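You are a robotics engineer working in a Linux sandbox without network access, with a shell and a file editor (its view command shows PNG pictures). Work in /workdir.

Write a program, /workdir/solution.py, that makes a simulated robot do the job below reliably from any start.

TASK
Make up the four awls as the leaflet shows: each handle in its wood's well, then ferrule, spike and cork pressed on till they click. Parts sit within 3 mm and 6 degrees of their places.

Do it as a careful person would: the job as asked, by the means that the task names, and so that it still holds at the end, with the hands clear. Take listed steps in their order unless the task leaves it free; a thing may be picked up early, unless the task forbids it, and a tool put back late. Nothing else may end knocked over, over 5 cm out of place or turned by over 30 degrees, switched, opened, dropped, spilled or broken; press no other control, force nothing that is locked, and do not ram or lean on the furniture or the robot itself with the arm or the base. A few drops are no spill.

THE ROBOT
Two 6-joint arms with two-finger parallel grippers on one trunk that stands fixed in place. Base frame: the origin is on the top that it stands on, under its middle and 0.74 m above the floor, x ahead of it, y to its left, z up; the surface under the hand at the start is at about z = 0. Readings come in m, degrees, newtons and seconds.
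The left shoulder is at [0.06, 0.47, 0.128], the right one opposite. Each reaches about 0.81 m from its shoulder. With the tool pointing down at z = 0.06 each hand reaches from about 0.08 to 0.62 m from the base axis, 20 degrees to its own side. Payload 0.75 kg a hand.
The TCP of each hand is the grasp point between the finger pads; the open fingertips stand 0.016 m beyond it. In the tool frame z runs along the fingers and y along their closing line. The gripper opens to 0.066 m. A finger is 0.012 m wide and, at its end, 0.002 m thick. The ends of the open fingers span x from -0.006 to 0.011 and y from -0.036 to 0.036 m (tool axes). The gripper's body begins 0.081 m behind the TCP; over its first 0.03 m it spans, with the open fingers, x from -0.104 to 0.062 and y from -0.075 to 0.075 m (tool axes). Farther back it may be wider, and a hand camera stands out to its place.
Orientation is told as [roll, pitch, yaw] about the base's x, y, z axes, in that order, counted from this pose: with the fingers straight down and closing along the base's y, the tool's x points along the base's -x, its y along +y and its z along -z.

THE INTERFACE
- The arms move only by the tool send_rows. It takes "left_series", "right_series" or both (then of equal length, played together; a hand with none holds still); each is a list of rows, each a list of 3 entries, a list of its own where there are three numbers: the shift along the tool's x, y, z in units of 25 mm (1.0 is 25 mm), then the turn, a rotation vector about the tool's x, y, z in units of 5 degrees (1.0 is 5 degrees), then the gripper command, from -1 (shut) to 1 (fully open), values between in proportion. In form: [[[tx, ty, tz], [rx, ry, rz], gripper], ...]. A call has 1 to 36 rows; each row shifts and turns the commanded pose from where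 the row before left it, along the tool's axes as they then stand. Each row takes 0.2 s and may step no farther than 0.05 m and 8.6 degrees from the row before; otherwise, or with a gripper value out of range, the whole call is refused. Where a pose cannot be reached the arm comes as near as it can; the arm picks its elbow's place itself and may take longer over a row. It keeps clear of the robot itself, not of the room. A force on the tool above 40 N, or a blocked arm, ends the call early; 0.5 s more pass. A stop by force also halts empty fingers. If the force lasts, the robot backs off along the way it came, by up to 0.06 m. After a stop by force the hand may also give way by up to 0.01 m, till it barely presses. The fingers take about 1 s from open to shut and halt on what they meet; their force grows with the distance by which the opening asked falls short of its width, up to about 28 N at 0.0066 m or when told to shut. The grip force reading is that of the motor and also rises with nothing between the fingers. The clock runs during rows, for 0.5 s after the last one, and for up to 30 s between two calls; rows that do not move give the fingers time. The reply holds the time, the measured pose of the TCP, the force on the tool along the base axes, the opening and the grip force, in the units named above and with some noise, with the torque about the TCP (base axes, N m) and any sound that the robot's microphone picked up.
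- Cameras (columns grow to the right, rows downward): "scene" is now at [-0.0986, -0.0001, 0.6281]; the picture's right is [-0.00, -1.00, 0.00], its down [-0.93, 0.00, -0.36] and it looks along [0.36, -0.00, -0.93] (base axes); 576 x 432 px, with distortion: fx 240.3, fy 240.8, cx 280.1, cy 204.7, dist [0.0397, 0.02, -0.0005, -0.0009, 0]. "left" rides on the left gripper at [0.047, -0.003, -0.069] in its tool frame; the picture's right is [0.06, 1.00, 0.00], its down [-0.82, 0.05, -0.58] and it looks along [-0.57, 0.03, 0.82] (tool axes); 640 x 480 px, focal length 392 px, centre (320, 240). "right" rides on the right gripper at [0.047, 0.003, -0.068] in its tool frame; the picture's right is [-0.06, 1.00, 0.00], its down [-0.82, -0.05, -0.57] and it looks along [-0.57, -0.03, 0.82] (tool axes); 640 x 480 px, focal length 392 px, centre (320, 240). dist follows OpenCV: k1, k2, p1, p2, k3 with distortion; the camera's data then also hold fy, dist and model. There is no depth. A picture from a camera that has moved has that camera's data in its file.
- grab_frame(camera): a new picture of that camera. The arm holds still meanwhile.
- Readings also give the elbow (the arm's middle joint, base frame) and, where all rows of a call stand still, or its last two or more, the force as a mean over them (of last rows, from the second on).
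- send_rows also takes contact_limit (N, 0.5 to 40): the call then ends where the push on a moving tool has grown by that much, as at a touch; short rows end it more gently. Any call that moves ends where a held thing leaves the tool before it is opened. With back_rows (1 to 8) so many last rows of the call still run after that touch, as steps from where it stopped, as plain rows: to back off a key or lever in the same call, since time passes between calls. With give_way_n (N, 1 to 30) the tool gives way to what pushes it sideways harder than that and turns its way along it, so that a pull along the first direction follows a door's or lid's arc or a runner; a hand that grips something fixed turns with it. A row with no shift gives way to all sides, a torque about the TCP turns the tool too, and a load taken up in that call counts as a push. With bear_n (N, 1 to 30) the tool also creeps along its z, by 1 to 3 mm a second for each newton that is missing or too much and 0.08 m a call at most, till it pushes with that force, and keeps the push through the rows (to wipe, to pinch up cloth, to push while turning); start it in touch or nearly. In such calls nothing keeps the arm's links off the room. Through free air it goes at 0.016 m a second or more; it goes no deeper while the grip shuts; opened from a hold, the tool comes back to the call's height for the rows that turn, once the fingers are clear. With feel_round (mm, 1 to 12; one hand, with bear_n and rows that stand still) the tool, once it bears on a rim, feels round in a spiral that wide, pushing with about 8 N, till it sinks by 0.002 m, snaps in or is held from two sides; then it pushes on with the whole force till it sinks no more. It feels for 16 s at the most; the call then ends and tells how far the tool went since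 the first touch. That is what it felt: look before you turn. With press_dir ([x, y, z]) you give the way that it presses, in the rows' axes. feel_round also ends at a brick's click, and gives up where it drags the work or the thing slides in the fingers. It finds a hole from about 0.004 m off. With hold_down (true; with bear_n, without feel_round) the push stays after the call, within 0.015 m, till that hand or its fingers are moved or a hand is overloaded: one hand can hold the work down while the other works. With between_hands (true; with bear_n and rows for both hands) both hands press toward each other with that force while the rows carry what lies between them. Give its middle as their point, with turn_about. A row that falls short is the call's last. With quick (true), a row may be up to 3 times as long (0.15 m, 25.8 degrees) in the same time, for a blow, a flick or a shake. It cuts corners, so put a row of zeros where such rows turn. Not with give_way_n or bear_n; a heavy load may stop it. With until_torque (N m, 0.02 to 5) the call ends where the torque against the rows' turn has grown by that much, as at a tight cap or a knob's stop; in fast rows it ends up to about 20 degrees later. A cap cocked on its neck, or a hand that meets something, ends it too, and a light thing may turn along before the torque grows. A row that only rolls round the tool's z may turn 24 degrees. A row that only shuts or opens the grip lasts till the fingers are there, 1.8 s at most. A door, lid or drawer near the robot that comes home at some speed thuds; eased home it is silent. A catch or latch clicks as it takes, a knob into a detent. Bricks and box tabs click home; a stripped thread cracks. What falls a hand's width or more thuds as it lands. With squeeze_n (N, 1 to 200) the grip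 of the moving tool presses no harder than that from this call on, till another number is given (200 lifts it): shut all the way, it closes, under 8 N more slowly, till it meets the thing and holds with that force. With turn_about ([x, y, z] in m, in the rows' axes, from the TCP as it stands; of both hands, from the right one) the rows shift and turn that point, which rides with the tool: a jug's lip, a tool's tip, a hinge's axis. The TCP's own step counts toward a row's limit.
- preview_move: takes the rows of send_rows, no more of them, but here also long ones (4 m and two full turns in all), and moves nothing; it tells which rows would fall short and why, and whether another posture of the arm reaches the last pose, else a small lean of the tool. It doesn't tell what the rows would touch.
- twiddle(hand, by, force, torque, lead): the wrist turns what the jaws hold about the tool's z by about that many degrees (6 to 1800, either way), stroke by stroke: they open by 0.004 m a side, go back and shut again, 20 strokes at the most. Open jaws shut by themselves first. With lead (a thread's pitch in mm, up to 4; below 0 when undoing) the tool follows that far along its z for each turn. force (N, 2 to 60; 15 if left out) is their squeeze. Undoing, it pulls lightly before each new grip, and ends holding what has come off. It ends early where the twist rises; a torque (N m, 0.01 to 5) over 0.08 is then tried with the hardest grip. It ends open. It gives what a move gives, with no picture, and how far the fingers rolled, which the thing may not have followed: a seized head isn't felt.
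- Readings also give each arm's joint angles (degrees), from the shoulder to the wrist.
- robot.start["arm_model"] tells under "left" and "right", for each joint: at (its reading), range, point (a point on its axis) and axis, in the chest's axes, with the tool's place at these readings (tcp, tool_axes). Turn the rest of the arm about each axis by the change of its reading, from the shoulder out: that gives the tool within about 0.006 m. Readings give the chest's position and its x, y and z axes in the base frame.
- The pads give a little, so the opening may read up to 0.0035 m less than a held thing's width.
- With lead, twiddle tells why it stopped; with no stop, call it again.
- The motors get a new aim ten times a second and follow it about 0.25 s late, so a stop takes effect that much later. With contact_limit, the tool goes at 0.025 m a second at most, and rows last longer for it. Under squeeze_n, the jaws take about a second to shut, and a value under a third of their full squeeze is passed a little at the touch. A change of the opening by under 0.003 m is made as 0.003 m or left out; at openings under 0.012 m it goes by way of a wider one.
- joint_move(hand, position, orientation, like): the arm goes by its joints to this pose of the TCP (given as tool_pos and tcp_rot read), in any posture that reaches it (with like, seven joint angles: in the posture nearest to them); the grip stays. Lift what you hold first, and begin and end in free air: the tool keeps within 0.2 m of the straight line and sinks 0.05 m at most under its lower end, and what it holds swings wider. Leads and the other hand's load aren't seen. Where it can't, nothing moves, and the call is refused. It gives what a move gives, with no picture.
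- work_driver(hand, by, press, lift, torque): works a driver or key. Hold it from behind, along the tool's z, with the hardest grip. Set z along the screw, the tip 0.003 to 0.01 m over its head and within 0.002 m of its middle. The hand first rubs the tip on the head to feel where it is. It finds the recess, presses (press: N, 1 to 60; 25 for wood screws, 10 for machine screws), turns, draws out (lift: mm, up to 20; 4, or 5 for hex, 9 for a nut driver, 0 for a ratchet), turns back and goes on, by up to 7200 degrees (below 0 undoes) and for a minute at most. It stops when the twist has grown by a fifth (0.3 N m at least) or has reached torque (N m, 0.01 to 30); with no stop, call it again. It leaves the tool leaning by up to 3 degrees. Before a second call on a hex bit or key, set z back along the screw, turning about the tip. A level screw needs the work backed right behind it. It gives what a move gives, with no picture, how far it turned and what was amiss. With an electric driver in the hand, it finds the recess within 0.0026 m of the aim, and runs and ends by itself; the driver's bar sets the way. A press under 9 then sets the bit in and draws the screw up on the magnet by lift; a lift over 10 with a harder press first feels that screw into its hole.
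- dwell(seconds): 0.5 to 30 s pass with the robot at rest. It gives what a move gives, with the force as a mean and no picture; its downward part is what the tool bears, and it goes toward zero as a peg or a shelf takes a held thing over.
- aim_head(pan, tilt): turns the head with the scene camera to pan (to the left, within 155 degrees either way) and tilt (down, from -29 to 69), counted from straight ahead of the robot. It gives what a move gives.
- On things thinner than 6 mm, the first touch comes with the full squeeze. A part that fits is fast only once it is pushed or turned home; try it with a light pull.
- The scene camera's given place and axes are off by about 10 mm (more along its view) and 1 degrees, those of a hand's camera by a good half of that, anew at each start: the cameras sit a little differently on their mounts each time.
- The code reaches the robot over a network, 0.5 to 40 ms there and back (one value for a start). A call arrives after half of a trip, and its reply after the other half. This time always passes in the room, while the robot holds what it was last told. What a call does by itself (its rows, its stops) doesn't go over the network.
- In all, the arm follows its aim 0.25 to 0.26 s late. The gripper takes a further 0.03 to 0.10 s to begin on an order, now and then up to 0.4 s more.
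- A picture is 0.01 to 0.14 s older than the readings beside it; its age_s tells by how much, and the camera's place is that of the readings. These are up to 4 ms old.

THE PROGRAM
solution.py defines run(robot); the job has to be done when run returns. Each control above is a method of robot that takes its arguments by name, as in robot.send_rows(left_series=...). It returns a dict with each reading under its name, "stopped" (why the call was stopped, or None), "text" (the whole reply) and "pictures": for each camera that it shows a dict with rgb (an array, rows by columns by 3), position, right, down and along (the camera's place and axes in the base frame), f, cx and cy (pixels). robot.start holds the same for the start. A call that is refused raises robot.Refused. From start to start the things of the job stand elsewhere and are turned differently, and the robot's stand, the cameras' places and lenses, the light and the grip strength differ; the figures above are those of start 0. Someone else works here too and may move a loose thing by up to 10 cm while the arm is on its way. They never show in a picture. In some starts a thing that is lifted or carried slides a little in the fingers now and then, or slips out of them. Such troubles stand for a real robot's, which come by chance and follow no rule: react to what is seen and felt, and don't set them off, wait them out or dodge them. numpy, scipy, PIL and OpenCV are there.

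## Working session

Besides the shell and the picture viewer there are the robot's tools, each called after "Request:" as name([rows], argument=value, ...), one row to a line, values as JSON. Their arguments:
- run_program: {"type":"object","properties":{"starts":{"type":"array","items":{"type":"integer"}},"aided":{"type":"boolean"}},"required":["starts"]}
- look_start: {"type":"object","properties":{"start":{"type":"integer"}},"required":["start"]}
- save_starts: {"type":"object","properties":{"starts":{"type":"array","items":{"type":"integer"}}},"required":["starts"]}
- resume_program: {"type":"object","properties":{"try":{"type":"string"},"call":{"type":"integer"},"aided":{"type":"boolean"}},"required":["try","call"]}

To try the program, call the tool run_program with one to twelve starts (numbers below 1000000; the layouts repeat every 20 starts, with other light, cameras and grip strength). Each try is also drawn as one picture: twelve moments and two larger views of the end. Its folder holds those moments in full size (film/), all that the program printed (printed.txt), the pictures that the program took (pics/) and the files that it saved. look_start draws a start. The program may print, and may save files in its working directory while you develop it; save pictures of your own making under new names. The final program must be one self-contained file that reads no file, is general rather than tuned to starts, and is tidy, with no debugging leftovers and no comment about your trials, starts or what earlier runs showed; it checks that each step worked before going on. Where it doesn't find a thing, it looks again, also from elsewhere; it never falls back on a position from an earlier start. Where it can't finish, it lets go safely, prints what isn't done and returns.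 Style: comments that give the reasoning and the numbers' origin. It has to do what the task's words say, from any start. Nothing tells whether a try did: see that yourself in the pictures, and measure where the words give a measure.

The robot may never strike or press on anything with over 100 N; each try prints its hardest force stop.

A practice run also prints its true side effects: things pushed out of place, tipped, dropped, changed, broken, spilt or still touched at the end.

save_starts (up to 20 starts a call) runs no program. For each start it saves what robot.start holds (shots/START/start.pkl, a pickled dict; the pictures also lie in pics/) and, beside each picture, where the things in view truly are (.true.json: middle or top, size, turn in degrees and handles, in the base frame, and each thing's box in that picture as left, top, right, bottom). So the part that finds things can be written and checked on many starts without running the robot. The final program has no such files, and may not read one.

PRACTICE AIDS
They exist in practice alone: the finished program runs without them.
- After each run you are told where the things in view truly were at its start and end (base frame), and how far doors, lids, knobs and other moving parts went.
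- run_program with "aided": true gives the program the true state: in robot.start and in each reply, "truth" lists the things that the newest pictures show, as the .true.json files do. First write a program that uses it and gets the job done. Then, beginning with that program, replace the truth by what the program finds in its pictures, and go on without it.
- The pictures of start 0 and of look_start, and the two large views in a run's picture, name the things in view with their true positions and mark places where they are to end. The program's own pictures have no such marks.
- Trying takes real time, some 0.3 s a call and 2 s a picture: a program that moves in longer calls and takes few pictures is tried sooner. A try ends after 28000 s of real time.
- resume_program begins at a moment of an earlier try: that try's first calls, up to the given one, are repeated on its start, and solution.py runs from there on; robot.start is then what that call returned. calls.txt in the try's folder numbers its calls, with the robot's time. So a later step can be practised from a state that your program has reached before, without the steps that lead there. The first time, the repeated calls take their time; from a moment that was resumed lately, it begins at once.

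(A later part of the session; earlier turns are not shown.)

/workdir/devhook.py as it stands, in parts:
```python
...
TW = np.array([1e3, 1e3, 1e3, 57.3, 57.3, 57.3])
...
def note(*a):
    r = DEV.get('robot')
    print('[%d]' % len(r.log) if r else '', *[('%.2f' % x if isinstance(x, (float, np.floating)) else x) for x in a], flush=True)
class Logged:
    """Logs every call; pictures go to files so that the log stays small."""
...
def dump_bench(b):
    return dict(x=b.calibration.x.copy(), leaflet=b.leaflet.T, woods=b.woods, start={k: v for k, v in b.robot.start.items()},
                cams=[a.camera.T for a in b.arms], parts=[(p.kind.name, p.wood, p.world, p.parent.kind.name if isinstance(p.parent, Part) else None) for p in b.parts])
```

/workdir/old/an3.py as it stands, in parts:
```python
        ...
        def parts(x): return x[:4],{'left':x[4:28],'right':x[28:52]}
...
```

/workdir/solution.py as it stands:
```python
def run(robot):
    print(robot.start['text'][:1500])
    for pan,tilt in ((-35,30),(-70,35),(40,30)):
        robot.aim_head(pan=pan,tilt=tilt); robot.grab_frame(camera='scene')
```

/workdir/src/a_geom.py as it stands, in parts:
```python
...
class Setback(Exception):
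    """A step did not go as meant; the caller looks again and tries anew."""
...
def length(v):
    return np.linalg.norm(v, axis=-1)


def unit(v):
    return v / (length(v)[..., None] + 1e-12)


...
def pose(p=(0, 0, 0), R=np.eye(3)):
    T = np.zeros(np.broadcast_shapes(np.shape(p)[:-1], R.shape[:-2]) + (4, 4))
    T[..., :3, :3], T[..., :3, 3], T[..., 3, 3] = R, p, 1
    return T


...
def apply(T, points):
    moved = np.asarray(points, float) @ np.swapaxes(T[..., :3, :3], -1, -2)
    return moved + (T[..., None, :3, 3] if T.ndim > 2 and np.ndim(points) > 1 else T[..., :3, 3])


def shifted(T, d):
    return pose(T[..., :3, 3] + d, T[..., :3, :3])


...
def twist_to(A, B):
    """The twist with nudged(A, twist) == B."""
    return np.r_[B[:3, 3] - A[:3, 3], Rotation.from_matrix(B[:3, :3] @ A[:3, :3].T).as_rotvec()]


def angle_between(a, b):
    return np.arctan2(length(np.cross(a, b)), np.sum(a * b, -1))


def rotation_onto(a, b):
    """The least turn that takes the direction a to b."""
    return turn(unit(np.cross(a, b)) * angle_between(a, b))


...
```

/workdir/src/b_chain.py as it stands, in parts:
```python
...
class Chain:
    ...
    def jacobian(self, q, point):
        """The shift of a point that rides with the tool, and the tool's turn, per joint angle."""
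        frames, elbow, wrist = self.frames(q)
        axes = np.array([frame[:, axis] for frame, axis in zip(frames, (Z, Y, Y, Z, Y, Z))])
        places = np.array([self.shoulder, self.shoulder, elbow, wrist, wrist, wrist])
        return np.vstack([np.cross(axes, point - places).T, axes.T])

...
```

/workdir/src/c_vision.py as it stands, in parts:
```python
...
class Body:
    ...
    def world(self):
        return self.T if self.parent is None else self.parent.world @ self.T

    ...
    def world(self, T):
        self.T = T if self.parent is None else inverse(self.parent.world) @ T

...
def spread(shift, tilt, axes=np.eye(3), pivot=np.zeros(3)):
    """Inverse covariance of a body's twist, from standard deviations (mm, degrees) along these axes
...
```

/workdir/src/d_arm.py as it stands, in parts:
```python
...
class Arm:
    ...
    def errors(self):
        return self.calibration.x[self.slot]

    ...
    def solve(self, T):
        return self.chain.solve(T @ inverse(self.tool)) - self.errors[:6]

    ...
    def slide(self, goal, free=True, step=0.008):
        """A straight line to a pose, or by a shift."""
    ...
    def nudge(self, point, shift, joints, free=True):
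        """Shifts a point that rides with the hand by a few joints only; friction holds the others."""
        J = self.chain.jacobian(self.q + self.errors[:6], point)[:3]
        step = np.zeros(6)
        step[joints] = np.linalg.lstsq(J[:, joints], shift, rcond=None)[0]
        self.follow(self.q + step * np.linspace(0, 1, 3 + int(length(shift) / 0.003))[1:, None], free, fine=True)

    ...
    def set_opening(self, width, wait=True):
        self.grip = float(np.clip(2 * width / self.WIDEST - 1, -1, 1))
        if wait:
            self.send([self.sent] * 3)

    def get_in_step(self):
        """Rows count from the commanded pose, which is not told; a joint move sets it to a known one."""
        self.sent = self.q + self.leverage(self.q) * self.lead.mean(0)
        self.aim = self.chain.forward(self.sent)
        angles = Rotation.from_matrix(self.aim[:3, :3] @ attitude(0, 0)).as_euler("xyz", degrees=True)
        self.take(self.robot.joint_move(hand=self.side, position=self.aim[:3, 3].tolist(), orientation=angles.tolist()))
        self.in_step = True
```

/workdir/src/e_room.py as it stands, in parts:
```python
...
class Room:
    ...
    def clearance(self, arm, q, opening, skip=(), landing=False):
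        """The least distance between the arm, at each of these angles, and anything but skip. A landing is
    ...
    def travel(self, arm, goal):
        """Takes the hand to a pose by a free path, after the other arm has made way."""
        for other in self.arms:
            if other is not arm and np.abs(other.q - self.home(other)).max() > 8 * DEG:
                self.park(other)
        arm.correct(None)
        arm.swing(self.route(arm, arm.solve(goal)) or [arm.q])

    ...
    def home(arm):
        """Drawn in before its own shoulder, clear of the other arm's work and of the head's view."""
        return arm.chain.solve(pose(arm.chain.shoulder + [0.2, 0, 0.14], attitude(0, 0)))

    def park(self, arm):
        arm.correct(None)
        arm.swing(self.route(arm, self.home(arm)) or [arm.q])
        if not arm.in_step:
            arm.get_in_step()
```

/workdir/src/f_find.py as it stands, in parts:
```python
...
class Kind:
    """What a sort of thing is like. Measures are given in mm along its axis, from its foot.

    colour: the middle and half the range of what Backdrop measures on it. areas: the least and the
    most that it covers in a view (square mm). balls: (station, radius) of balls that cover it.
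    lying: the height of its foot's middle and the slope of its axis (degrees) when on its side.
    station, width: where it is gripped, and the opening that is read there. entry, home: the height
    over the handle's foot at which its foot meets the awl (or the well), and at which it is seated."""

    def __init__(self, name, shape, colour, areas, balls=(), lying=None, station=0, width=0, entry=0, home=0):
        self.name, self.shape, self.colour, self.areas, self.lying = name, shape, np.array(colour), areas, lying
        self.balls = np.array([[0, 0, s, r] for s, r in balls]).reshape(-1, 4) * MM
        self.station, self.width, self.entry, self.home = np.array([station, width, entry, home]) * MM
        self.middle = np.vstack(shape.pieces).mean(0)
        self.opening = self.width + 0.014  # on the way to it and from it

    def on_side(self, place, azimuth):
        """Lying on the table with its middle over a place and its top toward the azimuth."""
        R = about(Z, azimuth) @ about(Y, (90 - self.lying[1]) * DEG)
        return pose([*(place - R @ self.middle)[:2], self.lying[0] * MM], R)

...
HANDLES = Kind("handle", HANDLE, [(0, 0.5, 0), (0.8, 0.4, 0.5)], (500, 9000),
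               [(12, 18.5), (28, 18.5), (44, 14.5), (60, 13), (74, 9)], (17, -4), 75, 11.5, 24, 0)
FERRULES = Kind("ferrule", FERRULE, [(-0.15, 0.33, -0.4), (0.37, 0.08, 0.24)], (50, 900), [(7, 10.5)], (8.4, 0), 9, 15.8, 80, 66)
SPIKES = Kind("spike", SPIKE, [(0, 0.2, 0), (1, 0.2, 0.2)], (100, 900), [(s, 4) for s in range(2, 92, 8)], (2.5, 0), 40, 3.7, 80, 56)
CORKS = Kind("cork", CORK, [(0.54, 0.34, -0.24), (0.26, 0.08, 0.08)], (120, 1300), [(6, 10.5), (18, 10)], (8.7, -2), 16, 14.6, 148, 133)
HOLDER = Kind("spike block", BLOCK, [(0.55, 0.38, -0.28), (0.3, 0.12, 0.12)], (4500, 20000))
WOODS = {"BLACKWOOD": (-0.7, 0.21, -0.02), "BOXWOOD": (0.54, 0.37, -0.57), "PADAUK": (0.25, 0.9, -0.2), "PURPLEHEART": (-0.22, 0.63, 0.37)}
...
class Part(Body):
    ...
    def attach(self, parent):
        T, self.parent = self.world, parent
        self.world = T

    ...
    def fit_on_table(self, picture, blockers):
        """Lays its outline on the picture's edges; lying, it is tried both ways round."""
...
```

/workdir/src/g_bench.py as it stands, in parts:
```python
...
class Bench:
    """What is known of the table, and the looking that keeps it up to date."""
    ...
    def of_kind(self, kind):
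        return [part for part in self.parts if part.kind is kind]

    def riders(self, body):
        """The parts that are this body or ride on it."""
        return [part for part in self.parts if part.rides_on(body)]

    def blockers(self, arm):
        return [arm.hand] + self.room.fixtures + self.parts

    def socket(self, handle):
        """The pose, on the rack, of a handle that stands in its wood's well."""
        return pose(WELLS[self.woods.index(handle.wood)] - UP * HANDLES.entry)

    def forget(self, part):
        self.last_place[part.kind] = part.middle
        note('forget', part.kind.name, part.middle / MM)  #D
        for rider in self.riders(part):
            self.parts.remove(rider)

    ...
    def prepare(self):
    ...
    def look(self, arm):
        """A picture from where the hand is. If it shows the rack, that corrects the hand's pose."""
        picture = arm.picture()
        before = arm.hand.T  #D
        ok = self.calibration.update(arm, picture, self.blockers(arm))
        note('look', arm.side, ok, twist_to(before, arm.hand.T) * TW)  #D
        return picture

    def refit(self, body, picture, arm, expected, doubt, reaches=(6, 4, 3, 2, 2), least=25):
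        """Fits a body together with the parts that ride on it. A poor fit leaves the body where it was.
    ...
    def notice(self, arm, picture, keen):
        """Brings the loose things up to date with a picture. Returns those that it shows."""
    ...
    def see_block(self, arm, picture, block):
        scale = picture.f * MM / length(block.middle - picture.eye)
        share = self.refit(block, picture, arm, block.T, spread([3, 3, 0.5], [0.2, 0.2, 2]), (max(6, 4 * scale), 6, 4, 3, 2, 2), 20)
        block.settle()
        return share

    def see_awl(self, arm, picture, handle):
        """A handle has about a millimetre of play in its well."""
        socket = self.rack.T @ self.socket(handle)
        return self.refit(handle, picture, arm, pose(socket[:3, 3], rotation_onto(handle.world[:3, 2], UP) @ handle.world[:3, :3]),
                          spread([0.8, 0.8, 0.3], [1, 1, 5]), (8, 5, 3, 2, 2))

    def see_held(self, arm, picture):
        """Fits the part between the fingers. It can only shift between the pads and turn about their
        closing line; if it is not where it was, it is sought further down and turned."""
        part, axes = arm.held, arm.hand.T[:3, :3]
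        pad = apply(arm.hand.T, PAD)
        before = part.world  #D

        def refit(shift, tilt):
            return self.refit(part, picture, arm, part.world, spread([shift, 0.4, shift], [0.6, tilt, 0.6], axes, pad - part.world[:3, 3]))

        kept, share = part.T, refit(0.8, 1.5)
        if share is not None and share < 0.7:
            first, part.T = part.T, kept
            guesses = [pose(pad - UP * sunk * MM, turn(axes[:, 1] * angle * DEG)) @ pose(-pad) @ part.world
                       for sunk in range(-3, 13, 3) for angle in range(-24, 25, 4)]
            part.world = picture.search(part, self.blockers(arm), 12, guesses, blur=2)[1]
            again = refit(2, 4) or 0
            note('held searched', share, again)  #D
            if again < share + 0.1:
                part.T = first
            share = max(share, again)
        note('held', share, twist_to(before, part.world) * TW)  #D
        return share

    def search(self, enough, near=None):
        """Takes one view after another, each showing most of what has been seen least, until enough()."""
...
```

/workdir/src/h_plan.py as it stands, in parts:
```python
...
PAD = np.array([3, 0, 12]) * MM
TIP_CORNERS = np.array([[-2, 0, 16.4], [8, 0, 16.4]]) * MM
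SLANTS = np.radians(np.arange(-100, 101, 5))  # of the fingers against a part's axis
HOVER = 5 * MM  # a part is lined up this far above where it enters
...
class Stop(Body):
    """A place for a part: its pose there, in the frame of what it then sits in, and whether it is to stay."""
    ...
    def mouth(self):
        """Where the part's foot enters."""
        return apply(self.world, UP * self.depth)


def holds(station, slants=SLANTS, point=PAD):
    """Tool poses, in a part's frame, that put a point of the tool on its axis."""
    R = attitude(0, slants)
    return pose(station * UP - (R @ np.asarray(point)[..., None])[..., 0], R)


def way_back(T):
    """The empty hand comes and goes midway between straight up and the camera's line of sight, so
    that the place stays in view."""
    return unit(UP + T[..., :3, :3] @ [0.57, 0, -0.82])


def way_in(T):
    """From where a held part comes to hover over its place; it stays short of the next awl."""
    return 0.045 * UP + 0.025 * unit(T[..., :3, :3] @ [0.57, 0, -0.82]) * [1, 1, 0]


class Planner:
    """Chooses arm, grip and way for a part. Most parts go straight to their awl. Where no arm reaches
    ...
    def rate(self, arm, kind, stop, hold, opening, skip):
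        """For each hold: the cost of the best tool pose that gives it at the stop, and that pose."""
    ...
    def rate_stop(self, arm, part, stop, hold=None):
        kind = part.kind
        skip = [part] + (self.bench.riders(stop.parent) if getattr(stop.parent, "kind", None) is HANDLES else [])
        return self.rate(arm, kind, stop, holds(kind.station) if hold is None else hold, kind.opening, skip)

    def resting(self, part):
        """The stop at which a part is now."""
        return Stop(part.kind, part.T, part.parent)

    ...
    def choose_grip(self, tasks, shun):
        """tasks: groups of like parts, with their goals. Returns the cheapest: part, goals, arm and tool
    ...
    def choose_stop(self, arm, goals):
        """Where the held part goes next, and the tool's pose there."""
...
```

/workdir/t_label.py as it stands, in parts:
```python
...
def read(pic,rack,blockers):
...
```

```bash
cd /workdir && cat > src/i_job.py <<'E'


# ---------------------------------------------------------------- the job

STEPS = (HANDLES, FERRULES, SPIKES, CORKS)  # in the leaflet's order
TRIM = [1, 3, 4]  # the shoulder and the wrist's first two joints: they have little play and span all directions


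class Job:
    """Works through the leaflet. Every move is chosen from what the bench holds at that moment, so
    after a setback the work simply goes on from what is seen."""

    def __init__(self, robot):
        self.robot, self.bench = robot, Bench(robot)
        self.room, self.planner = self.bench.room, Planner(self.bench)
        self.tried = []  # part, arm and tool pose of each grip or press that has been begun and has not worked

    # ---- what is left to do

    def wanting(self, kind):
        """The awls whose next part is of this kind."""
        return [handle for handle in self.bench.of_kind(HANDLES)
                if handle.seated and sum(part.clicked for part in self.bench.riders(handle)) == STEPS.index(kind) - 1]

    def goals(self, part):
        """Where a part may go to stay. Spikes fill the wells from the far end, so that an empty handle
        nearer to the block can pass them from one arm to the other."""
        kind = part.kind
        if kind is HANDLES:
            return [Stop(kind, self.bench.socket(part), self.bench.rack, True)]
        handles = self.wanting(kind)
        if kind is SPIKES:
            handles = [max(handles, key=lambda handle: length(handle.middle - part.middle))]
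        return [Stop(kind, pose(UP * kind.home), handle, True) for handle in handles]

    def undone(self):
        done = {(part.parent.wood if part.clicked else part.wood, part.kind)
                for part in self.bench.parts if part.clicked or (part.seated and part.kind is HANDLES)}
        return [f"{kind.name} of the {wood.lower()} awl" for kind in STEPS for wood in WOODS if (wood, kind) not in done]

    def shun(self, part, arm, T):
        """After a failure, other parts and other ways to come at this one go first."""
        cost = np.zeros(len(T))
        for other, used, before in self.tried:
            if other is part:
                cost += 0.5 + (used is arm) * 1.5 * np.exp(-((T - before)[:, :3, :3] ** 2).sum((1, 2)) / 0.5)
        return cost

    # ---- the hand's moves

    def approach(self, arm, part, T, opening, gap=0.0):
        """Brings the empty hand to a pose at a part, or a gap above it, looking twice on the way."""
        arm.set_opening(opening, wait=False)
        self.room.travel(arm, shifted(T, 0.09 * way_back(T)))
        station = (apply(T, PAD) - part.world[:3, 3]) @ part.world[:3, 2] * UP
        for far in (True, False):
            before = part.world
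            self.bench.see(arm, part, far)
            R = rotation_onto(before[:3, 2], part.world[:3, 2]) if not part.upright else np.eye(3)
            moved = pose(apply(part.world, station), R) @ pose(-apply(before, station)) @ T
            note('approach', part.kind.name, far, twist_to(T, moved) * TW)  #D
            if (length(twist_to(T, moved).reshape(2, 3)) > [0.015, 15 * DEG]).any():
                raise Setback(f"the {part.kind.name} was not where it had been")
            T = shifted(moved, UP * max(0, 0.8 * MM - apply(moved, TIP_CORNERS)[:, 2].min()))
            if far:
                way = arm.solve(np.array([shifted(T, back * way_back(T)) for back in (0, 0.03, 0.06)]))
                if self.room.clearance(arm, way, opening, self.bench.company(part.parent) + [part], landing=True).min() < -1.5 * MM:
                    raise Setback(f"something stood in the way to the {part.kind.name}")
            arm.slide(shifted(T, 0.03 * way_back(T) if far else gap * UP))
        for _ in range(3):
            pad = apply(arm.hand.T, PAD)
            miss = apply(T, PAD) + gap * UP - pad
            note('trim', miss / MM)  #D
            if length(miss) < 0.7 * MM:
                break
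            arm.nudge(pad, miss, TRIM)

    def withdraw(self, arm, kind):
        arm.set_opening(kind.opening)
        arm.held = None
        arm.slide(0.06 * way_back(arm.hand.T))

    def take(self, arm, part, T):
        kind, depth = part.kind, self.planner.resting(part).depth
        self.approach(arm, part, T, kind.opening)
        arm.set_opening(0)
        note('grip', kind.name, arm.opening / MM)  #D
        if not kind.fits(arm.opening):
            self.withdraw(arm, kind)
            raise Setback(f"the fingers missed the {kind.name}")
        # The pads have centred it between them.
        part.attach(arm.hand)
        axis, pad = part.T[:3, 2], apply(part.T, UP * kind.station)
        part.T = pose(pad * [1, 0, 1], rotation_onto(axis, axis * [1, 0, 1])) @ pose(-pad) @ part.T
        part.seated, arm.held = False, part
        arm.slide((depth + HOVER) * UP, free=False, step=0.005)
        arm.slide(way_in(arm.hand.T))
        self.bench.see_held(arm, self.bench.look(arm))

    def over(self, arm, stop, height):
        """The tool pose that holds the part in line with its stop, at a height over the mouth."""
        T, axis = arm.held.world, UP if stop.parent else stop.world[:3, 2]
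        return pose(stop.mouth + height * UP, rotation_onto(T[:3, 2], axis)) @ pose(-T[:3, 3]) @ arm.hand.T

    def size_up(self, arm, stop):
        """Looks at the held part and at where it is to go."""
        picture = self.bench.look(arm)
        if isinstance(stop.parent, Part):
            self.bench.see_base(arm, picture, stop.parent)
        self.bench.see_held(arm, picture)
        if not arm.held.kind.fits(arm.opening):
            raise Setback(f"the {arm.held.kind.name} was not between the fingers")
        return picture

    def insert(self, arm, stop):
        """Lines the part up and dips it in by the shoulder alone, which presses with some 8 N if it lands
        on the rim. One picture tells least along its line of sight, so further tries go that way."""
        part = arm.held
        for offset in (0, 0, 1.8, -1.8, 3.6, -3.6):
            for _ in range(4):
                picture = self.size_up(arm, stop)
                foot = part.world[:3, 3]
                arc = arm.chain.jacobian(arm.q + arm.errors[:6], foot)[:3, 1]
                arc = arc / arc[2]
                miss = stop.mouth + HOVER * arc + offset * MM * unit((foot - picture.eye) * [1, 1, 0]) - foot
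                note('line up', miss / MM, 'axis', part.world[:2, 2] / DEG)  #D
                if angle_between(part.world[:3, 2], UP) > 3 * DEG:
                    arm.slide(self.over(arm, stop, HOVER))
                elif length(miss[:2]) > part.kind.play or abs(miss[2]) > 2.5 * MM:
                    arm.nudge(foot, miss, TRIM)
                else:
                    break
            foot = part.world[:3, 3]
            arm.nudge(foot, (stop.mouth[2] - 6 * MM - foot[2]) * arc, [1], free=False)
            note('dipped', (part.world[:3, 3] - stop.mouth) / MM, self.robot.last[arm.side + '_force'])  #D
            self.size_up(arm, stop)
            note('dipped seen', (part.world[:3, 3] - stop.mouth) / MM)  #D
            if part.world[2, 3] < stop.mouth[2] - 3 * MM:
                return
            arm.nudge(part.world[:3, 3], (stop.mouth[2] + HOVER + 1 * MM - part.world[2, 3]) * arc, [1], free=False)
        raise Setback(f"the {part.kind.name} would not go in")

    def deliver(self, arm, goals):
        """Takes the held part to its next stop and leaves it there."""
        part, kind, clicks = arm.held, arm.held.kind, arm.clicks
        stop, T = self.planner.choose_stop(arm, goals)
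        self.room.travel(arm, shifted(T, (stop.depth + HOVER) * UP + way_in(T)))
        hold = part.T
        picture = self.size_up(arm, stop)
        if (length(twist_to(hold, part.T).reshape(2, 3)) > [0.012, 8 * DEG]).any():
            raise Setback(f"the {kind.name} slid in the fingers")
        if not stop.parent:
            self.bench.notice(arm, picture, keen=False)
            if any(length(other.middle - stop.mouth) < 0.025 for other in self.bench.parts):
                raise Setback("the place for setting down was taken")
        arm.slide(self.over(arm, stop, HOVER))
        if stop.parent:
            self.insert(arm, stop)
        else:
            self.size_up(arm, stop)
        # The catch holds a part 1 mm short of home until it is pressed.
        rest = stop.world[2, 3] + (1 * MM if stop.parent and kind is not HANDLES else 0)
        for _ in range(2):
            if part.world[2, 3] > rest + 1 * MM:
                axis = UP if stop.parent is None else unit(UP + (part.world[:3, 3] - stop.mouth) * 0)
                arm.slide((rest - part.world[2, 3]) * axis, free=False, step=0.004)
                note('lowered', (part.world[:3, 3] - stop.world[:3, 3]) / MM, self.robot.last[arm.side + '_force'])  #D
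        if part.world[2, 3] > rest + 0.4 * max(stop.depth, 0.01):
            raise Setback(f"the {kind.name} stuck on its way in")
        part.parent, part.T, part.seated, part.range = stop.parent, stop.T, stop.final, 0.2
        self.withdraw(arm, kind)
        part.clicked = part.seated and kind is not HANDLES and arm.clicks > clicks

    def press(self, part):
        """Presses a part that sits on its awl till it clicks."""
        kind = part.kind
        arm, T, point, opening = self.planner.choose_press(part, self.shun)
        self.tried.append((part, arm, T))
        clicks, gap = arm.clicks, 0 if kind is SPIKES else 3 * MM
        self.approach(arm, part, T, opening, gap)
        if kind is SPIKES:
            arm.set_opening(0)
            note('grip', kind.name, arm.opening / MM)  #D
        else:
            contact = apply(arm.hand.T, point)
            arc = arm.chain.jacobian(arm.q + arm.errors[:6], contact)[:3, 1]
            arm.nudge(contact, -(gap + 1 * MM) * arc / arc[2], [1], free=False)
        part.clicked = arm.clicks > clicks or arm.press(apply(arm.hand.T, point), 45, 7 * MM)
        if kind is not SPIKES:
            arm.slide(6 * MM * UP, free=False)
        self.withdraw(arm, kind)
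        if not part.clicked:
            raise Setback(f"the {kind.name} did not click")

    # ---- the order of things

    def advance(self, kind):
        """Does the next thing toward fitting all parts of a kind. Tells whether there was any."""
        bench = self.bench
        for arm in bench.arms:
            if arm.held:
                self.deliver(arm, self.goals(arm.held))
                self.tried = [entry for entry in self.tried if not entry[0].seated]
                return True
        for part in bench.of_kind(kind):
            if part.seated and not part.clicked and kind is not HANDLES:
                self.press(part)
                return True
        wanted = 4 - sum(part.seated for part in bench.of_kind(kind)) if kind is HANDLES else len(self.wanting(kind))
        if not wanted:
            return False

        def loose():
            return [part for part in bench.of_kind(kind) if not part.seated]

        if not loose() and not bench.search(loose, bench.last_place.pop(kind, None)):
            raise Setback(f"no {kind.name} was found")
        groups = [[part] for part in loose()] if kind is HANDLES else [loose()]
        part, _, arm, T = self.planner.choose_grip([(parts, self.goals(parts[0])) for parts in groups], self.shun)
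        self.tried.append((part, arm, T))
        self.take(arm, part, T)
        return True

    def recover(self):
        """Finds out whether a held part is still there, and lifts the hands clear."""
        for arm in self.bench.arms:
            try:
                if arm.held:
                    arm.set_opening(0)
                    if not arm.held.kind.fits(arm.opening):
                        self.bench.spike_dropped |= arm.held.kind is SPIKES
                        self.bench.forget(arm.held)
                        arm.held = None
                elif arm.grip == -1:
                    arm.set_opening(arm.opening + 0.014)
                if arm.hand.T[2, 3] < 0.2:
                    arm.slide(0.04 * UP, free=False)
                if not arm.in_step:
                    arm.get_in_step()
            except (Setback, self.robot.Refused) as trouble:
                print("While backing off:", trouble)

    def persist(self, step, patience):
        """Repeats a step until it has nothing more to do, or has failed too often."""
        while patience:
            try:
                if not step():
                    return True
            except (Setback, self.robot.Refused) as trouble:
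                print("Setback:", trouble)
                note('SETBACK', trouble)  #D
                patience -= 1
                self.recover()
        return False

    def run(self):
        bench = self.bench
        bench.prepare()
        self.persist(lambda: bench.search(lambda: len(bench.of_kind(HANDLES)) == 4 and bench.of_kind(HOLDER)) and False, 3)
        for kind in STEPS:
            self.persist(lambda: self.advance(kind), 12)
        for arm in bench.arms:
            self.room.park(arm)
        print("Not done:", self.undone())
E
python - <<'E'
def sub(f,a,b,n=1):
    s=open(f).read(); assert s.count(a)>=1,(f,a); open(f,'w').write(s.replace(a,b) if n==0 else s.replace(a,b,n))
f='src/f_find.py'
sub(f,'''station=0, width=0, entry=0, home=0):''','''station=0, width=0, entry=0, home=0, play=0):''')
sub(f,'''self.station, self.width, self.entry, self.home = np.array([station, width, entry, home]) * MM''','''self.station, self.width, self.entry, self.home, self.play = np.array([station, width, entry, home, play]) * MM''')
sub(f,'''at which it is seated."""''','''at which it is seated.
    play: how nearly it has to be lined up, about a third of what its chamfers forgive."""''')
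sub(f,"75, 11.5, 24, 0)","75, 11.5, 24, 0, 1.2)")
sub(f,"9, 15.8, 80, 66)","9, 15.8, 80, 66, 0.45)")
sub(f,"40, 3.7, 80, 56)","40, 3.7, 80, 56, 0.45)")
sub(f,"16, 14.6, 148, 133)","16, 14.6, 148, 133, 0.9)")
sub(f,'''    def on_side(self''','''    def fits(self, opening):
        """Whether shut fingers that read this opening can have it between them."""
        return abs(opening - self.width) < min(2.5 * MM, self.width / 2)

    def on_side(self''')
f='src/g_bench.py'
sub(f,'''    def blockers(self, arm):''','''    def company(self, base):
        """The awl that a part is put on, with all that is on it: the fingers have to come close to those."""
        return self.riders(base) if getattr(base, "kind", None) is HANDLES else []

    def blockers(self, arm):''')
sub(f,'''    def see_held(self''','''    def see_base(self, arm, picture, base):
        return self.see_block(arm, picture, base) if base.kind is HOLDER else self.see_awl(arm, picture, base)

    def see(self, arm, part, far):
        """Looks at a part that the hand is coming for, and from afar also at what is around it."""
        picture = self.look(arm)
        if far:
            self.notice(arm, picture, keen=True)
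        if part not in self.parts:
            raise Setback(f"the {part.kind.name} was gone")
        if part.parent is None:
            kept, blockers = part.T, self.blockers(arm)
            if far:
                part.T = picture.search(part, blockers, 6 * MM * picture.f / length(part.middle - picture.eye))[1]
            share = part.fit_on_table(picture, blockers).share
            part.range = 0.2
        elif part.kind is HANDLES:
            share = self.see_awl(arm, picture, part)
        else:
            base = self.see_base(arm, picture, part.parent)
            share = self.refit(part, picture, arm, part.world, spread([0.4, 0.4, 0.7], [1, 1, 1]))
            note('base', base)  #D
        note('see', part.kind.name, share)  #D
        if share is not None and share < 0.5:
            self.forget(part)
            raise Setback(f"the {part.kind.name} was not seen")

    def see_held(self''')
f='src/h_plan.py'
sub(f,'''        skip = [part] + (self.bench.riders(stop.parent) if getattr(stop.parent, "kind", None) is HANDLES else [])
''','''        skip = self.bench.company(stop.parent) + [part]
''')
open(f,'a').write('''
    def choose_press(self, part, shun):
        """The arm, tool pose, point of the tool and opening for pressing a part home. The pads alone would
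        slip: so the fingertips bear on a ferrule's rim (astride the tenon) or on a cork's top, and a
        spike is pinched where it tapers."""
        kind, slants = part.kind, SLANTS[np.abs(SLANTS) < 60 * DEG]
        point = np.outer(3 + 4 * np.tanh(slants / (3 * DEG)), [MM, 0, 0]) + TIP_CORNERS[0] * UP  # the tips' lower edge
        station, opening = kind.shape.height + 1 * MM, 13.2 * MM if kind is FERRULES else 4 * MM
        if kind is SPIKES:
            point, station, opening = np.tile(PAD, (len(slants), 1)), 83 * MM, kind.opening
        stop, options = Stop(kind, pose(UP * kind.home), part.parent), []
        stop.depth = 0
        for arm in self.arms:
            cost, T = self.rate(arm, kind, stop, holds(station, slants, point), opening, self.bench.company(part.parent))
            cost += shun(part, arm, T) + 0.3 * np.abs(arm.solve(T) - arm.q).max(1)
            options.append((cost.min(), arm, T[cost.argmin()], point[cost.argmin()], opening))
            note('press plan', arm.side, cost.min(), slants[cost.argmin()] / DEG)  #D
        best = min(options, key=lambda option: option[0])
        if best[0] == np.inf:
            raise Setback(f"the {kind.name} could not be reached for pressing")
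        return best[1:]
''')
E
cat > e5.py <<'E'
def run(robot):
    robot=Logged(robot); t0=time.time(); job=Job(robot)
    try: job.run()
    except Exception: traceback.print_exc(file=sys.stdout)
    finally:
        pickle.dump(dump_bench(job.bench),open('bench.pkl','wb')); print('spent',robot.spent,time.time()-t0,len(robot.log),robot.last['t']); print(' '*2700)
E
cat > mk.sh <<'E'
#!/bin/bash
cd /workdir && cat src/[a-i]_*.py devhook.py ${1:-e5.py} > solution.py && python -m py_compile solution.py
E
chmod +x mk.sh; ./mk.sh
```

```text
(no output)
```

Request:
run_program(starts=[1,3,8], aided=true)

```text
start 1: the program ran to its end; ended at 3335 s after 1667 calls; force stops 0; side effects: none; picture: runs/025_start1/film.png
truly, at the start (base frame, m): blackwood handle middle [0.303, 0.178, 0.04], turned 8.0 degrees; boxwood handle middle [0.272, 0.427, 0.04], turned 12.0 degrees; padauk handle middle [0.345, 0.424, 0.04], turned -37.0 degrees; purpleheart handle middle [0.249, 0.162, 0.04], turned -71.0 degrees; brass ferrule middle [0.198, 0.368, 0.007], turned 109.0 degrees; steel spike middle [0.504, -0.147, 0.052], turned 105.0 degrees; cork guard middle [0.179, -0.186, 0.008], turned 81.0 degrees; brass ferrule middle [0.21, 0.243, 0.007], turned -88.0 degrees; steel spike middle [0.515, -0.186, 0.052], turned 105.0 degrees; cork guard middle [0.232, -0.266, 0.008], turned -30.0 degrees; brass ferrule middle [0.407, 0.339, 0.007], turned -90.0 degrees; steel spike middle [0.525, -0.225, 0.052], turned 105.0 degrees; cork guard middle [0.35, -0.106, 0.008], turned -110.0 degrees; brass ferrule middle [0.177, 0.284, 0.007], turned -147.0 degrees; steel spike middle [0.536, -0.263, 0.052], turned 105.0 degrees; cork guard middle [0.274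, -0.109, 0.008], turned -7.0 degrees
truly, at the end (base frame, m): blackwood handle middle [0.368, 0.186, 0.05], turned 8.0 degrees; boxwood handle middle [0.368, 0.122, 0.05], turned -32.0 degrees; padauk handle middle [0.368, 0.058, 0.05], turned -87.0 degrees; purpleheart handle middle [0.368, -0.006, 0.05], turned -71.0 degrees; brass ferrule middle [0.368, -0.006, 0.083], turned -131.0 degrees; steel spike middle [0.368, -0.006, 0.112], turned 116.0 degrees; cork guard middle [0.179, -0.186, 0.008], turned 81.0 degrees; brass ferrule middle [0.368, 0.122, 0.083], turned -83.0 degrees; steel spike middle [0.37, -0.03, 0.034], turned 86.0 degrees; cork guard middle [0.368, -0.006, 0.153], turned -62.0 degrees; brass ferrule middle [0.368, 0.186, 0.083], turned -119.0 degrees; steel spike middle [0.372, -0.073, 0.002], turned 99.0 degrees; cork guard middle [0.35, -0.106, 0.008], turned -110.0 degrees; brass ferrule middle [0.368, 0.058, 0.083], turned -149.0 degrees; steel spike middle [0.368, 0.186, 0.112], turned 89.0 degrees; cork guard middle [0.368, 0.186, 0.153], turned -88.0 degrees

start 3: the program ran to its end; ended at 3440 s after 1454 calls; force stops 0; side effects: none; picture: runs/025_start3/film.png
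truly, at the start (base frame, m): blackwood handle middle [0.253, 0.304, 0.04], turned -85.0 degrees; boxwood handle middle [0.363, 0.345, 0.04], turned 106.0 degrees; padauk handle middle [0.276, 0.431, 0.04], turned 152.0 degrees; purpleheart handle middle [0.335, 0.027, 0.04], turned -20.0 degrees; brass ferrule middle [0.338, 0.184, 0.007], turned -117.0 degrees; steel spike middle [0.375, -0.125, 0.052], turned 77.0 degrees; cork guard middle [0.238, -0.122, 0.008], turned -145.0 degrees; brass ferrule middle [0.333, 0.425, 0.007], turned 161.0 degrees; steel spike middle [0.366, -0.164, 0.052], turned 77.0 degrees; cork guard middle [0.129, 0.092, 0.008], turned -71.0 degrees; brass ferrule middle [0.147, -0.017, 0.007], turned 58.0 degrees; steel spike middle [0.357, -0.203, 0.052], turned 77.0 degrees; cork guard middle [0.371, -0.066, 0.008], turned -143.0 degrees; brass ferrule middle [0.029, 0.229, 0.007], turned 56.0 degrees; steel spike middle [0.348, -0.242, 0.052], turned 77.0 degrees; cork guard middle [0.179, -0.277, 0.008], turned -81.0 degrees
truly, at the end (base frame, m): blackwood handle middle [0.268, 0.186, 0.05], turned -94.0 degrees; boxwood handle middle [0.268, 0.122, 0.05], turned 137.0 degrees; padauk handle middle [0.268, 0.058, 0.05], turned 92.0 degrees; purpleheart handle middle [0.268, -0.006, 0.05], turned 16.0 degrees; brass ferrule middle [0.268, 0.186, 0.083], turned 3.0 degrees; steel spike middle [0.268, 0.186, 0.112], turned 63.0 degrees; cork guard middle [0.238, -0.122, 0.008], turned -145.0 degrees; brass ferrule middle [0.268, 0.122, 0.083], turned 122.0 degrees; steel spike middle [0.268, 0.122, 0.112], turned 153.0 degrees; cork guard middle [0.129, 0.092, 0.008], turned -71.0 degrees; brass ferrule middle [0.147, -0.017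, 0.007], turned 58.0 degrees; steel spike middle [0.356, -0.203, 0.052], turned 78.0 degrees; cork guard middle [0.371, -0.066, 0.008], turned -143.0 degrees; brass ferrule middle [0.268, 0.058, 0.083], turned 108.0 degrees; steel spike middle [0.348, -0.242, 0.052], turned 78.0 degrees; cork guard middle [0.179, -0.277, 0.008], turned -81.0 degrees

start 8: the program ran to its end; ended at 2162 s after 1077 calls; force stops 0; side effects: none; picture: runs/025_start8/film.png
truly, at the start (base frame, m): blackwood handle middle [0.212, 0.452, 0.04], turned -88.0 degrees; boxwood handle middle [0.216, 0.185, 0.04], turned 17.0 degrees; padauk handle middle [0.365, 0.143, 0.04], turned 136.0 degrees; purpleheart handle middle [0.311, 0.299, 0.04], turned -81.0 degrees; brass ferrule middle [0.395, 0.067, 0.007], turned 81.0 degrees; steel spike middle [0.384, -0.151, 0.052], turned 110.0 degrees; cork guard middle [0.433, 0.194, 0.008], turned -150.0 degrees; brass ferrule middle [0.051, 0.201, 0.007], turned 23.0 degrees; steel spike middle [0.398, -0.189, 0.052], turned 110.0 degrees; cork guard middle [0.317, -0.094, 0.008], turned 123.0 degrees; brass ferrule middle [0.122, 0.061, 0.007], turned 142.0 degrees; steel spike middle [0.411, -0.226, 0.052], turned 110.0 degrees; cork guard middle [0.19, -0.363, 0.008], turned -10.0 degrees; brass ferrule middle [0.234, 0.132, 0.007], turned -63.0 degrees; steel spike middle [0.424, -0.264, 0.052], turned 110.0 degrees; cork guard middle [0.438, 0.049, 0.008], turned 57.0 degrees
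truly, at the end (base frame, m): blackwood handle middle [0.318, 0.186, 0.05], turned -118.0 degrees; boxwood handle middle [0.318, 0.122, 0.05], turned 27.0 degrees; padauk handle middle [0.318, 0.058, 0.05], turned 130.0 degrees; purpleheart handle middle [0.318, -0.006, 0.05], turned -122.0 degrees; brass ferrule middle [0.318, 0.122, 0.083], turned -161.0 degrees; steel spike middle [0.318, 0.186, 0.113], turned 107.0 degrees; cork guard middle [0.433, 0.194, 0.008], turned -150.0 degrees; brass ferrule middle [0.318, 0.186, 0.083], turned 40.0 degrees; steel spike middle [0.318, -0.006, 0.112], turned 135.0 degrees; cork guard middle [0.317, -0.094, 0.008], turned 123.0 degrees; brass ferrule middle [0.318, -0.006, 0.083], turned -137.0 degrees; steel spike middle [0.41, -0.226, 0.052], turned 110.0 degrees; cork guard middle [0.318, -0.006, 0.153], turned 20.0 degrees; brass ferrule middle [0.318, 0.058, 0.083], turned 70.0 degrees; steel spike middle [0.424, -0.263, 0.052], turned 110.0 degrees; cork guard middle [0.438, 0.049, 0.008], turned 57.0 degrees
```

```bash
cd /workdir; for s in 1 3 8; do echo == $s; grep -E "SETBACK|spent|Not done|Traceback|Error|!!|backing" runs/025_start$s/printed.txt | cut -c1-150| awk '{k=$0; sub(/^\[[0-9]+\] /,"",k); if(k==p){n++}else{if(n)print "   x"n+1; print; n=0}; p=k}'; done
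```

```text
== 1
[224] !! None snap
   x5
[514] SETBACK the spike was not seen
[594] SETBACK the spike would not go in
[615] SETBACK the spike was not seen
[663] SETBACK the spike stuck on its way in
[729] SETBACK the spike would not go in
   x2
[862] !! None snap
[983] SETBACK no spike was found
   x6
[1618] !! None snap
   x2
Not done: ['spike of the boxwood awl', 'spike of the padauk awl', 'cork of the boxwood awl', 'cork of the padauk awl']
spent 2653.7941126823425 2823.1154890060425 1668 3335.4
== 3
[170] SETBACK the handle stuck on its way in
[222] !! None snap
   x3
[313] SETBACK no grip was within reach
   x12
[350] !! None snap
[358] SETBACK the spike was not seen
   x2
[424] !! None snap
[546] SETBACK no spike was found
   x6
[1262] SETBACK row 1 steps farther than a row can; nothing moved
   x4
[1426] SETBACK a pose was out of reach
While backing off: a pose was out of reach
[1428] SETBACK a pose was out of reach
While backing off: a pose was out of reach
[1430] SETBACK a pose was out of reach
While backing off: a pose was out of reach
[1432] SETBACK a pose was out of reach
While backing off: a pose was out of reach
[1434] SETBACK a pose was out of reach
While backing off: a pose was out of reach
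[1436] SETBACK a pose was out of reach
While backing off: a pose was out of reach
[1438] SETBACK a pose was out of reach
While backing off: a pose was out of reach
[1440] SETBACK a pose was out of reach
While backing off: a pose was out of reach
[1442] SETBACK a pose was out of reach
While backing off: a pose was out of reach
[1444] SETBACK a pose was out of reach
While backing off: a pose was out of reach
[1446] SETBACK a pose was out of reach
While backing off: a pose was out of reach
[1448] SETBACK a pose was out of reach
While backing off: a pose was out of reach
Traceback (most recent call last):
spent 2464.341192483902 2687.34650683403 1451 3440.4
== 8
[234] !! None snap
   x4
[435] SETBACK the spike was not seen
   x3
[542] SETBACK the spike would not go in
[569] !! None snap
[695] SETBACK no spike was found
   x3
[953] SETBACK row 1 steps farther than a row can; nothing moved
   x3
[999] SETBACK row 7 steps farther than a row can; nothing moved
   x2
[1053] SETBACK the cork did not click
[1067] !! None snap
Not done: ['spike of the blackwood awl', 'spike of the boxwood awl', 'spike of the padauk awl', 'cork of the blackwood awl', 'cork of the boxwood awl'
spent 1672.9132466316223 1785.5565662384033 1073 2162.5
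```

```bash
cd /workdir && grep -v "look \|cal " runs/025_start1/printed.txt | cut -c1-170 | sed -n '18,135p'
```

```text
[75] see handle 0.97
[75] approach handle False [-0.4  0.4  0.0  0.0  0.0  0.0]
[76] trim [-0.1 -0.1  0.0]
[77] grip handle 11.40
[80] held 0.95 [ 0.4  0.2  1.5  0.1 -0.7 -0.0]
[80] stop True [365.8 125.2  10.8] [0.0 0.0 1.0] 0.00 q [-48.8  35.7  70.2  -0.8  72.7  -0.6]
[82] held 0.73 [-0.1 -0.1 -0.0 -0.1  0.1  0.0]
[84] held 0.92 [-0.0  0.2 -0.0  0.2 -0.0 -0.0]
[84] line up [ 0.4 -2.4  1.4] axis [ 0.5 -0.5]
[86] held 0.93 [-0.0  0.0 -0.0  0.0  0.0 -0.0]
[86] line up [ 0.1 -0.4  0.9] axis [ 0.5 -0.0]
[87] dipped [-1.7  0.8 -6.8] [-0.5, 1.0, -2.6]
[88] held 0.94 [ 0.5 -0.4 -0.0 -0.3 -0.4  0.0]
[88] dipped seen [-0.9  0.5 -6.3]
[89] lowered [-0.2 -0.7  2.0] [1.0, -0.7, 5.3]
[90] lowered [-0.2 -0.8  2.1] [1.1, -0.9, 2.6]
[92] plan handle [341.8 426.7  42.7] left 0.00 [0.0 0.0 0.0]
[94] see handle 0.76
[94] approach handle True [-0.7  0.4  0.0  0.0  0.0  0.0]
[96] see handle 0.99
[96] approach handle False [-0.8  0.2  0.0  0.0  0.0  0.0]
[97] trim [ 0.7  0.5 -0.6]
[98] trim [-0.1  0.3 -0.1]
[99] grip handle 11.20
[102] held 0.98 [ 0.1 -0.1  1.8 -0.1 -0.5 -0.0]
[102] stop True [366.4  61.3  10.8] [0.0 0.0 1.0] 0.00 q [-53.6  45.9  53.3  -0.6  79.1   4.5]
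[104] held 0.96 [ 0.0  0.1  0.1  0.0 -0.0 -0.0]
[106] held 0.96 [-0.0  0.2 -0.1  0.2  0.1 -0.0]
[106] line up [ 1.0 -1.3  4.8] axis [ 0.8 -0.7]
[108] held 0.95 [-0.1  0.0 -0.0  0.0  0.1 -0.0]
[108] line up [-0.2  0.1  0.8] axis [ 0.9 -0.2]
[109] dipped [-0.6  0.7 -8.3] [-4.6, 4.5, -2.5]
[110] held 0.96 [-0.1  0.2 -0.1  0.2  0.1 -0.0]
[110] dipped seen [-0.6  1.2 -8.0]
[111] lowered [-0.5 -0.0  1.5] [0.8, -2.0, 7.6]
[112] lowered [-0.5 -0.2  1.6] [-0.3, -0.7, 3.3]
[114] plan handle [299.5 179.8  42.7] left 0.00 [0.0 0.0 0.0]
[116] see handle 0.90
[116] approach handle True [1.4 0.2 0.0 0.0 0.0 0.0]
[118] see handle 0.91
[118] approach handle False [-0.2  0.3  0.0  0.0  0.0  0.0]
[119] trim [ 0.3 -0.4  0.8]
[120] trim [-0.5  0.9 -1.5]
[121] trim [ 0.4 -0.3  0.3]
[122] grip handle 11.40
[125] held 0.77 [-0.4  0.2  1.6 -0.3 -0.2  0.0]
[125] stop True [364.9 189.3  10.6] [0.0 0.0 1.0] 0.00 q [-43.2  27.1  83.9  -0.5  67.4   4.9]
[127] held 0.96 [ 0.1  0.1  0.2 -0.0 -0.1 -0.0]
[129] held 0.94 [-0.2  0.2 -0.1  0.2  0.1 -0.0]
[129] line up [-0.8  0.1 -0.1] axis [0.1 0.0]
[130] dipped [-1.1  0.8 -5.6] [-1.6, 1.1, -2.1]
[131] held 0.93 [ 0.1 -0.0  0.0 -0.0 -0.1 -0.0]
[131] dipped seen [-0.6  1.0 -5.5]
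[132] lowered [-0.8  0.5  1.5] [0.0, 0.3, -0.2]
[133] lowered [-0.8  0.5  1.4] [-1.2, 2.1, 0.3]
[135] plan handle [246.4 163.5  42.7] left 0.11 [ 0.0 10.0  0.0]
[137] see handle 0.93
[137] approach handle True [ 0.6 -0.1  0.0  0.0  0.0  0.0]
[139] see handle 0.96
[139] approach handle False [-0.5  0.6  0.0  0.0  0.0  0.0]
[140] trim [ 1.6 -1.4 -0.4]
[141] trim [ 0.2 -0.7 -0.5]
[142] trim [ 0.3 -0.3 -0.5]
[143] grip handle 11.40
[146] held 0.97 [ 0.4  0.3  1.8 -0.0 -0.5 -0.0]
[146] stop True [367.0  -2.7  10.4] [0.0 0.0 1.0] 0.08 q [-57.2  49.3  47.8  -1.5  70.8   1.1]
[148] held 0.97 [-0.0 -0.2  0.1 -0.2 -0.0  0.0]
[150] held 0.95 [-0.3  0.4 -0.1  0.4  0.3 -0.0]
[150] line up [ 0.4 -2.0  2.6] axis [ 0.6 -0.5]
[152] held 0.95 [ 0.1 -0.0  0.1 -0.1 -0.1  0.0]
[152] line up [-0.8  2.4 -1.1] axis [0.4 0.6]
[154] held 0.93 [-0.1  0.2 -0.0  0.1  0.1 -0.0]
[154] line up [ 1.2 -0.4  2.2] axis [ 1.0 -0.3]
[156] held 0.91 [-0.0 -0.0 -0.0  0.0  0.0 -0.0]
[156] line up [ 0.8 -0.1  1.0] axis [ 1.0 -0.2]
[157] dipped [-2.0  0.9 -3.4] [-0.8, 0.2, -1.6]
[158] held 0.91 [ 0.3 -0.4  0.1 -0.3 -0.2  0.0]
[158] dipped seen [-1.2  0.6 -3.3]
[159] lowered [-0.7 -0.1  2.1] [0.5, -0.6, 2.2]
[160] lowered [ 0.5 -1.8  2.1] [5.1, -7.2, 6.0]
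[162] plan ferrule [205.3 243.1   7.0] left 0.00 [0.0 0.0 0.0]
[164] see ferrule 0.93
[164] approach ferrule True [1.5 1.0 0.0 0.0 0.0 0.0]
[166] see ferrule 0.96
[166] approach ferrule False [-0.1  0.1  0.0  0.0  0.0  0.0]
[167] trim [-0.2  0.3 -1.4]
[168] trim [ 0.2 -0.1  0.2]
[169] grip ferrule 15.60
[172] held 0.87 [-0.0  0.1  1.3  0.4  0.2 -0.0]
[172] stop True [365.6 125.3  76.4] [0.0 0.0 1.0] 0.00 q [-48.9  34.8  71.8  -0.7  71.0  -0.7]
[174] held 0.90 [-0.0  0.0 -0.0  0.5 -0.6 -0.0]
[176] held 0.86 [-0.0  0.1  0.1  0.2 -0.0 -0.0]
[176] line up [-0.2  1.6 -0.1] axis [ 0.3 -0.1]
[178] held 0.88 [ 0.0  0.0  0.1 -0.2 -0.3  0.0]
[178] line up [ 0.8 -1.0  1.5] axis [ 0.6 -0.6]
[180] held 0.85 [-0.0  0.0 -0.0  0.2  0.2 -0.0]
[180] line up [-0.2 -0.2  1.0] axis [ 0.7 -0.3]
[181] dipped [1.1 0.1 1.3] [0.7, -1.1, 7.8]
[182] held 0.86 [-0.0  0.1  0.1  0.4 -0.0 -0.0]
[182] dipped seen [1.0 0.7 1.5]
[184] held 0.84 [-0.0 -0.0 -0.1  0.1  0.3 -0.0]
[184] line up [-1.2 -0.3 -0.8] axis [ 1.3 -0.5]
[186] held 0.86 [-0.0  0.1  0.1 -0.1 -0.3  0.0]
[186] line up [ 0.0 -0.5  1.0] axis [ 1.7 -0.4]
[188] held 0.86 [ 0.0 -0.0 -0.1  0.0  0.2 -0.0]
[188] line up [ 0.1  0.4 -0.2] axis [ 1.8 -0.2]
[189] dipped [ 0.1 -0.5  1.2] [0.1, 1.1, 5.1]
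[190] held 0.84 [ 0.0  0.0  0.0 -0.1 -0.3  0.0]
[190] dipped seen [-0.0 -0.3  1.7]
[192] held 0.87 [-0.0  0.0  0.1  0.1  0.0 -0.0]
[192] line up [ 0.3 -1.7  2.0] axis [ 2.1 -0.4]
[194] held 0.85 [-0.0 -0.1 -0.1  0.3  0.7 -0.0]
[194] line up [-0.2 -0.0  1.9] axis [ 2.6 -0.2]
[195] dipped [ 0.7 -2.2  1.6] [1.0, -0.4, 6.8]
[196] held 0.85 [ 0.0 -0.1 -0.2 -0.3  0.0  0.0]
[196] dipped seen [ 0.7 -2.1  1.5]
[198] held 0.89 [-0.0  0.1  0.0  0.1  0.1 -0.0]
[198] line up [-1.3  3.9 -0.9] axis [3.1 0.3]
```

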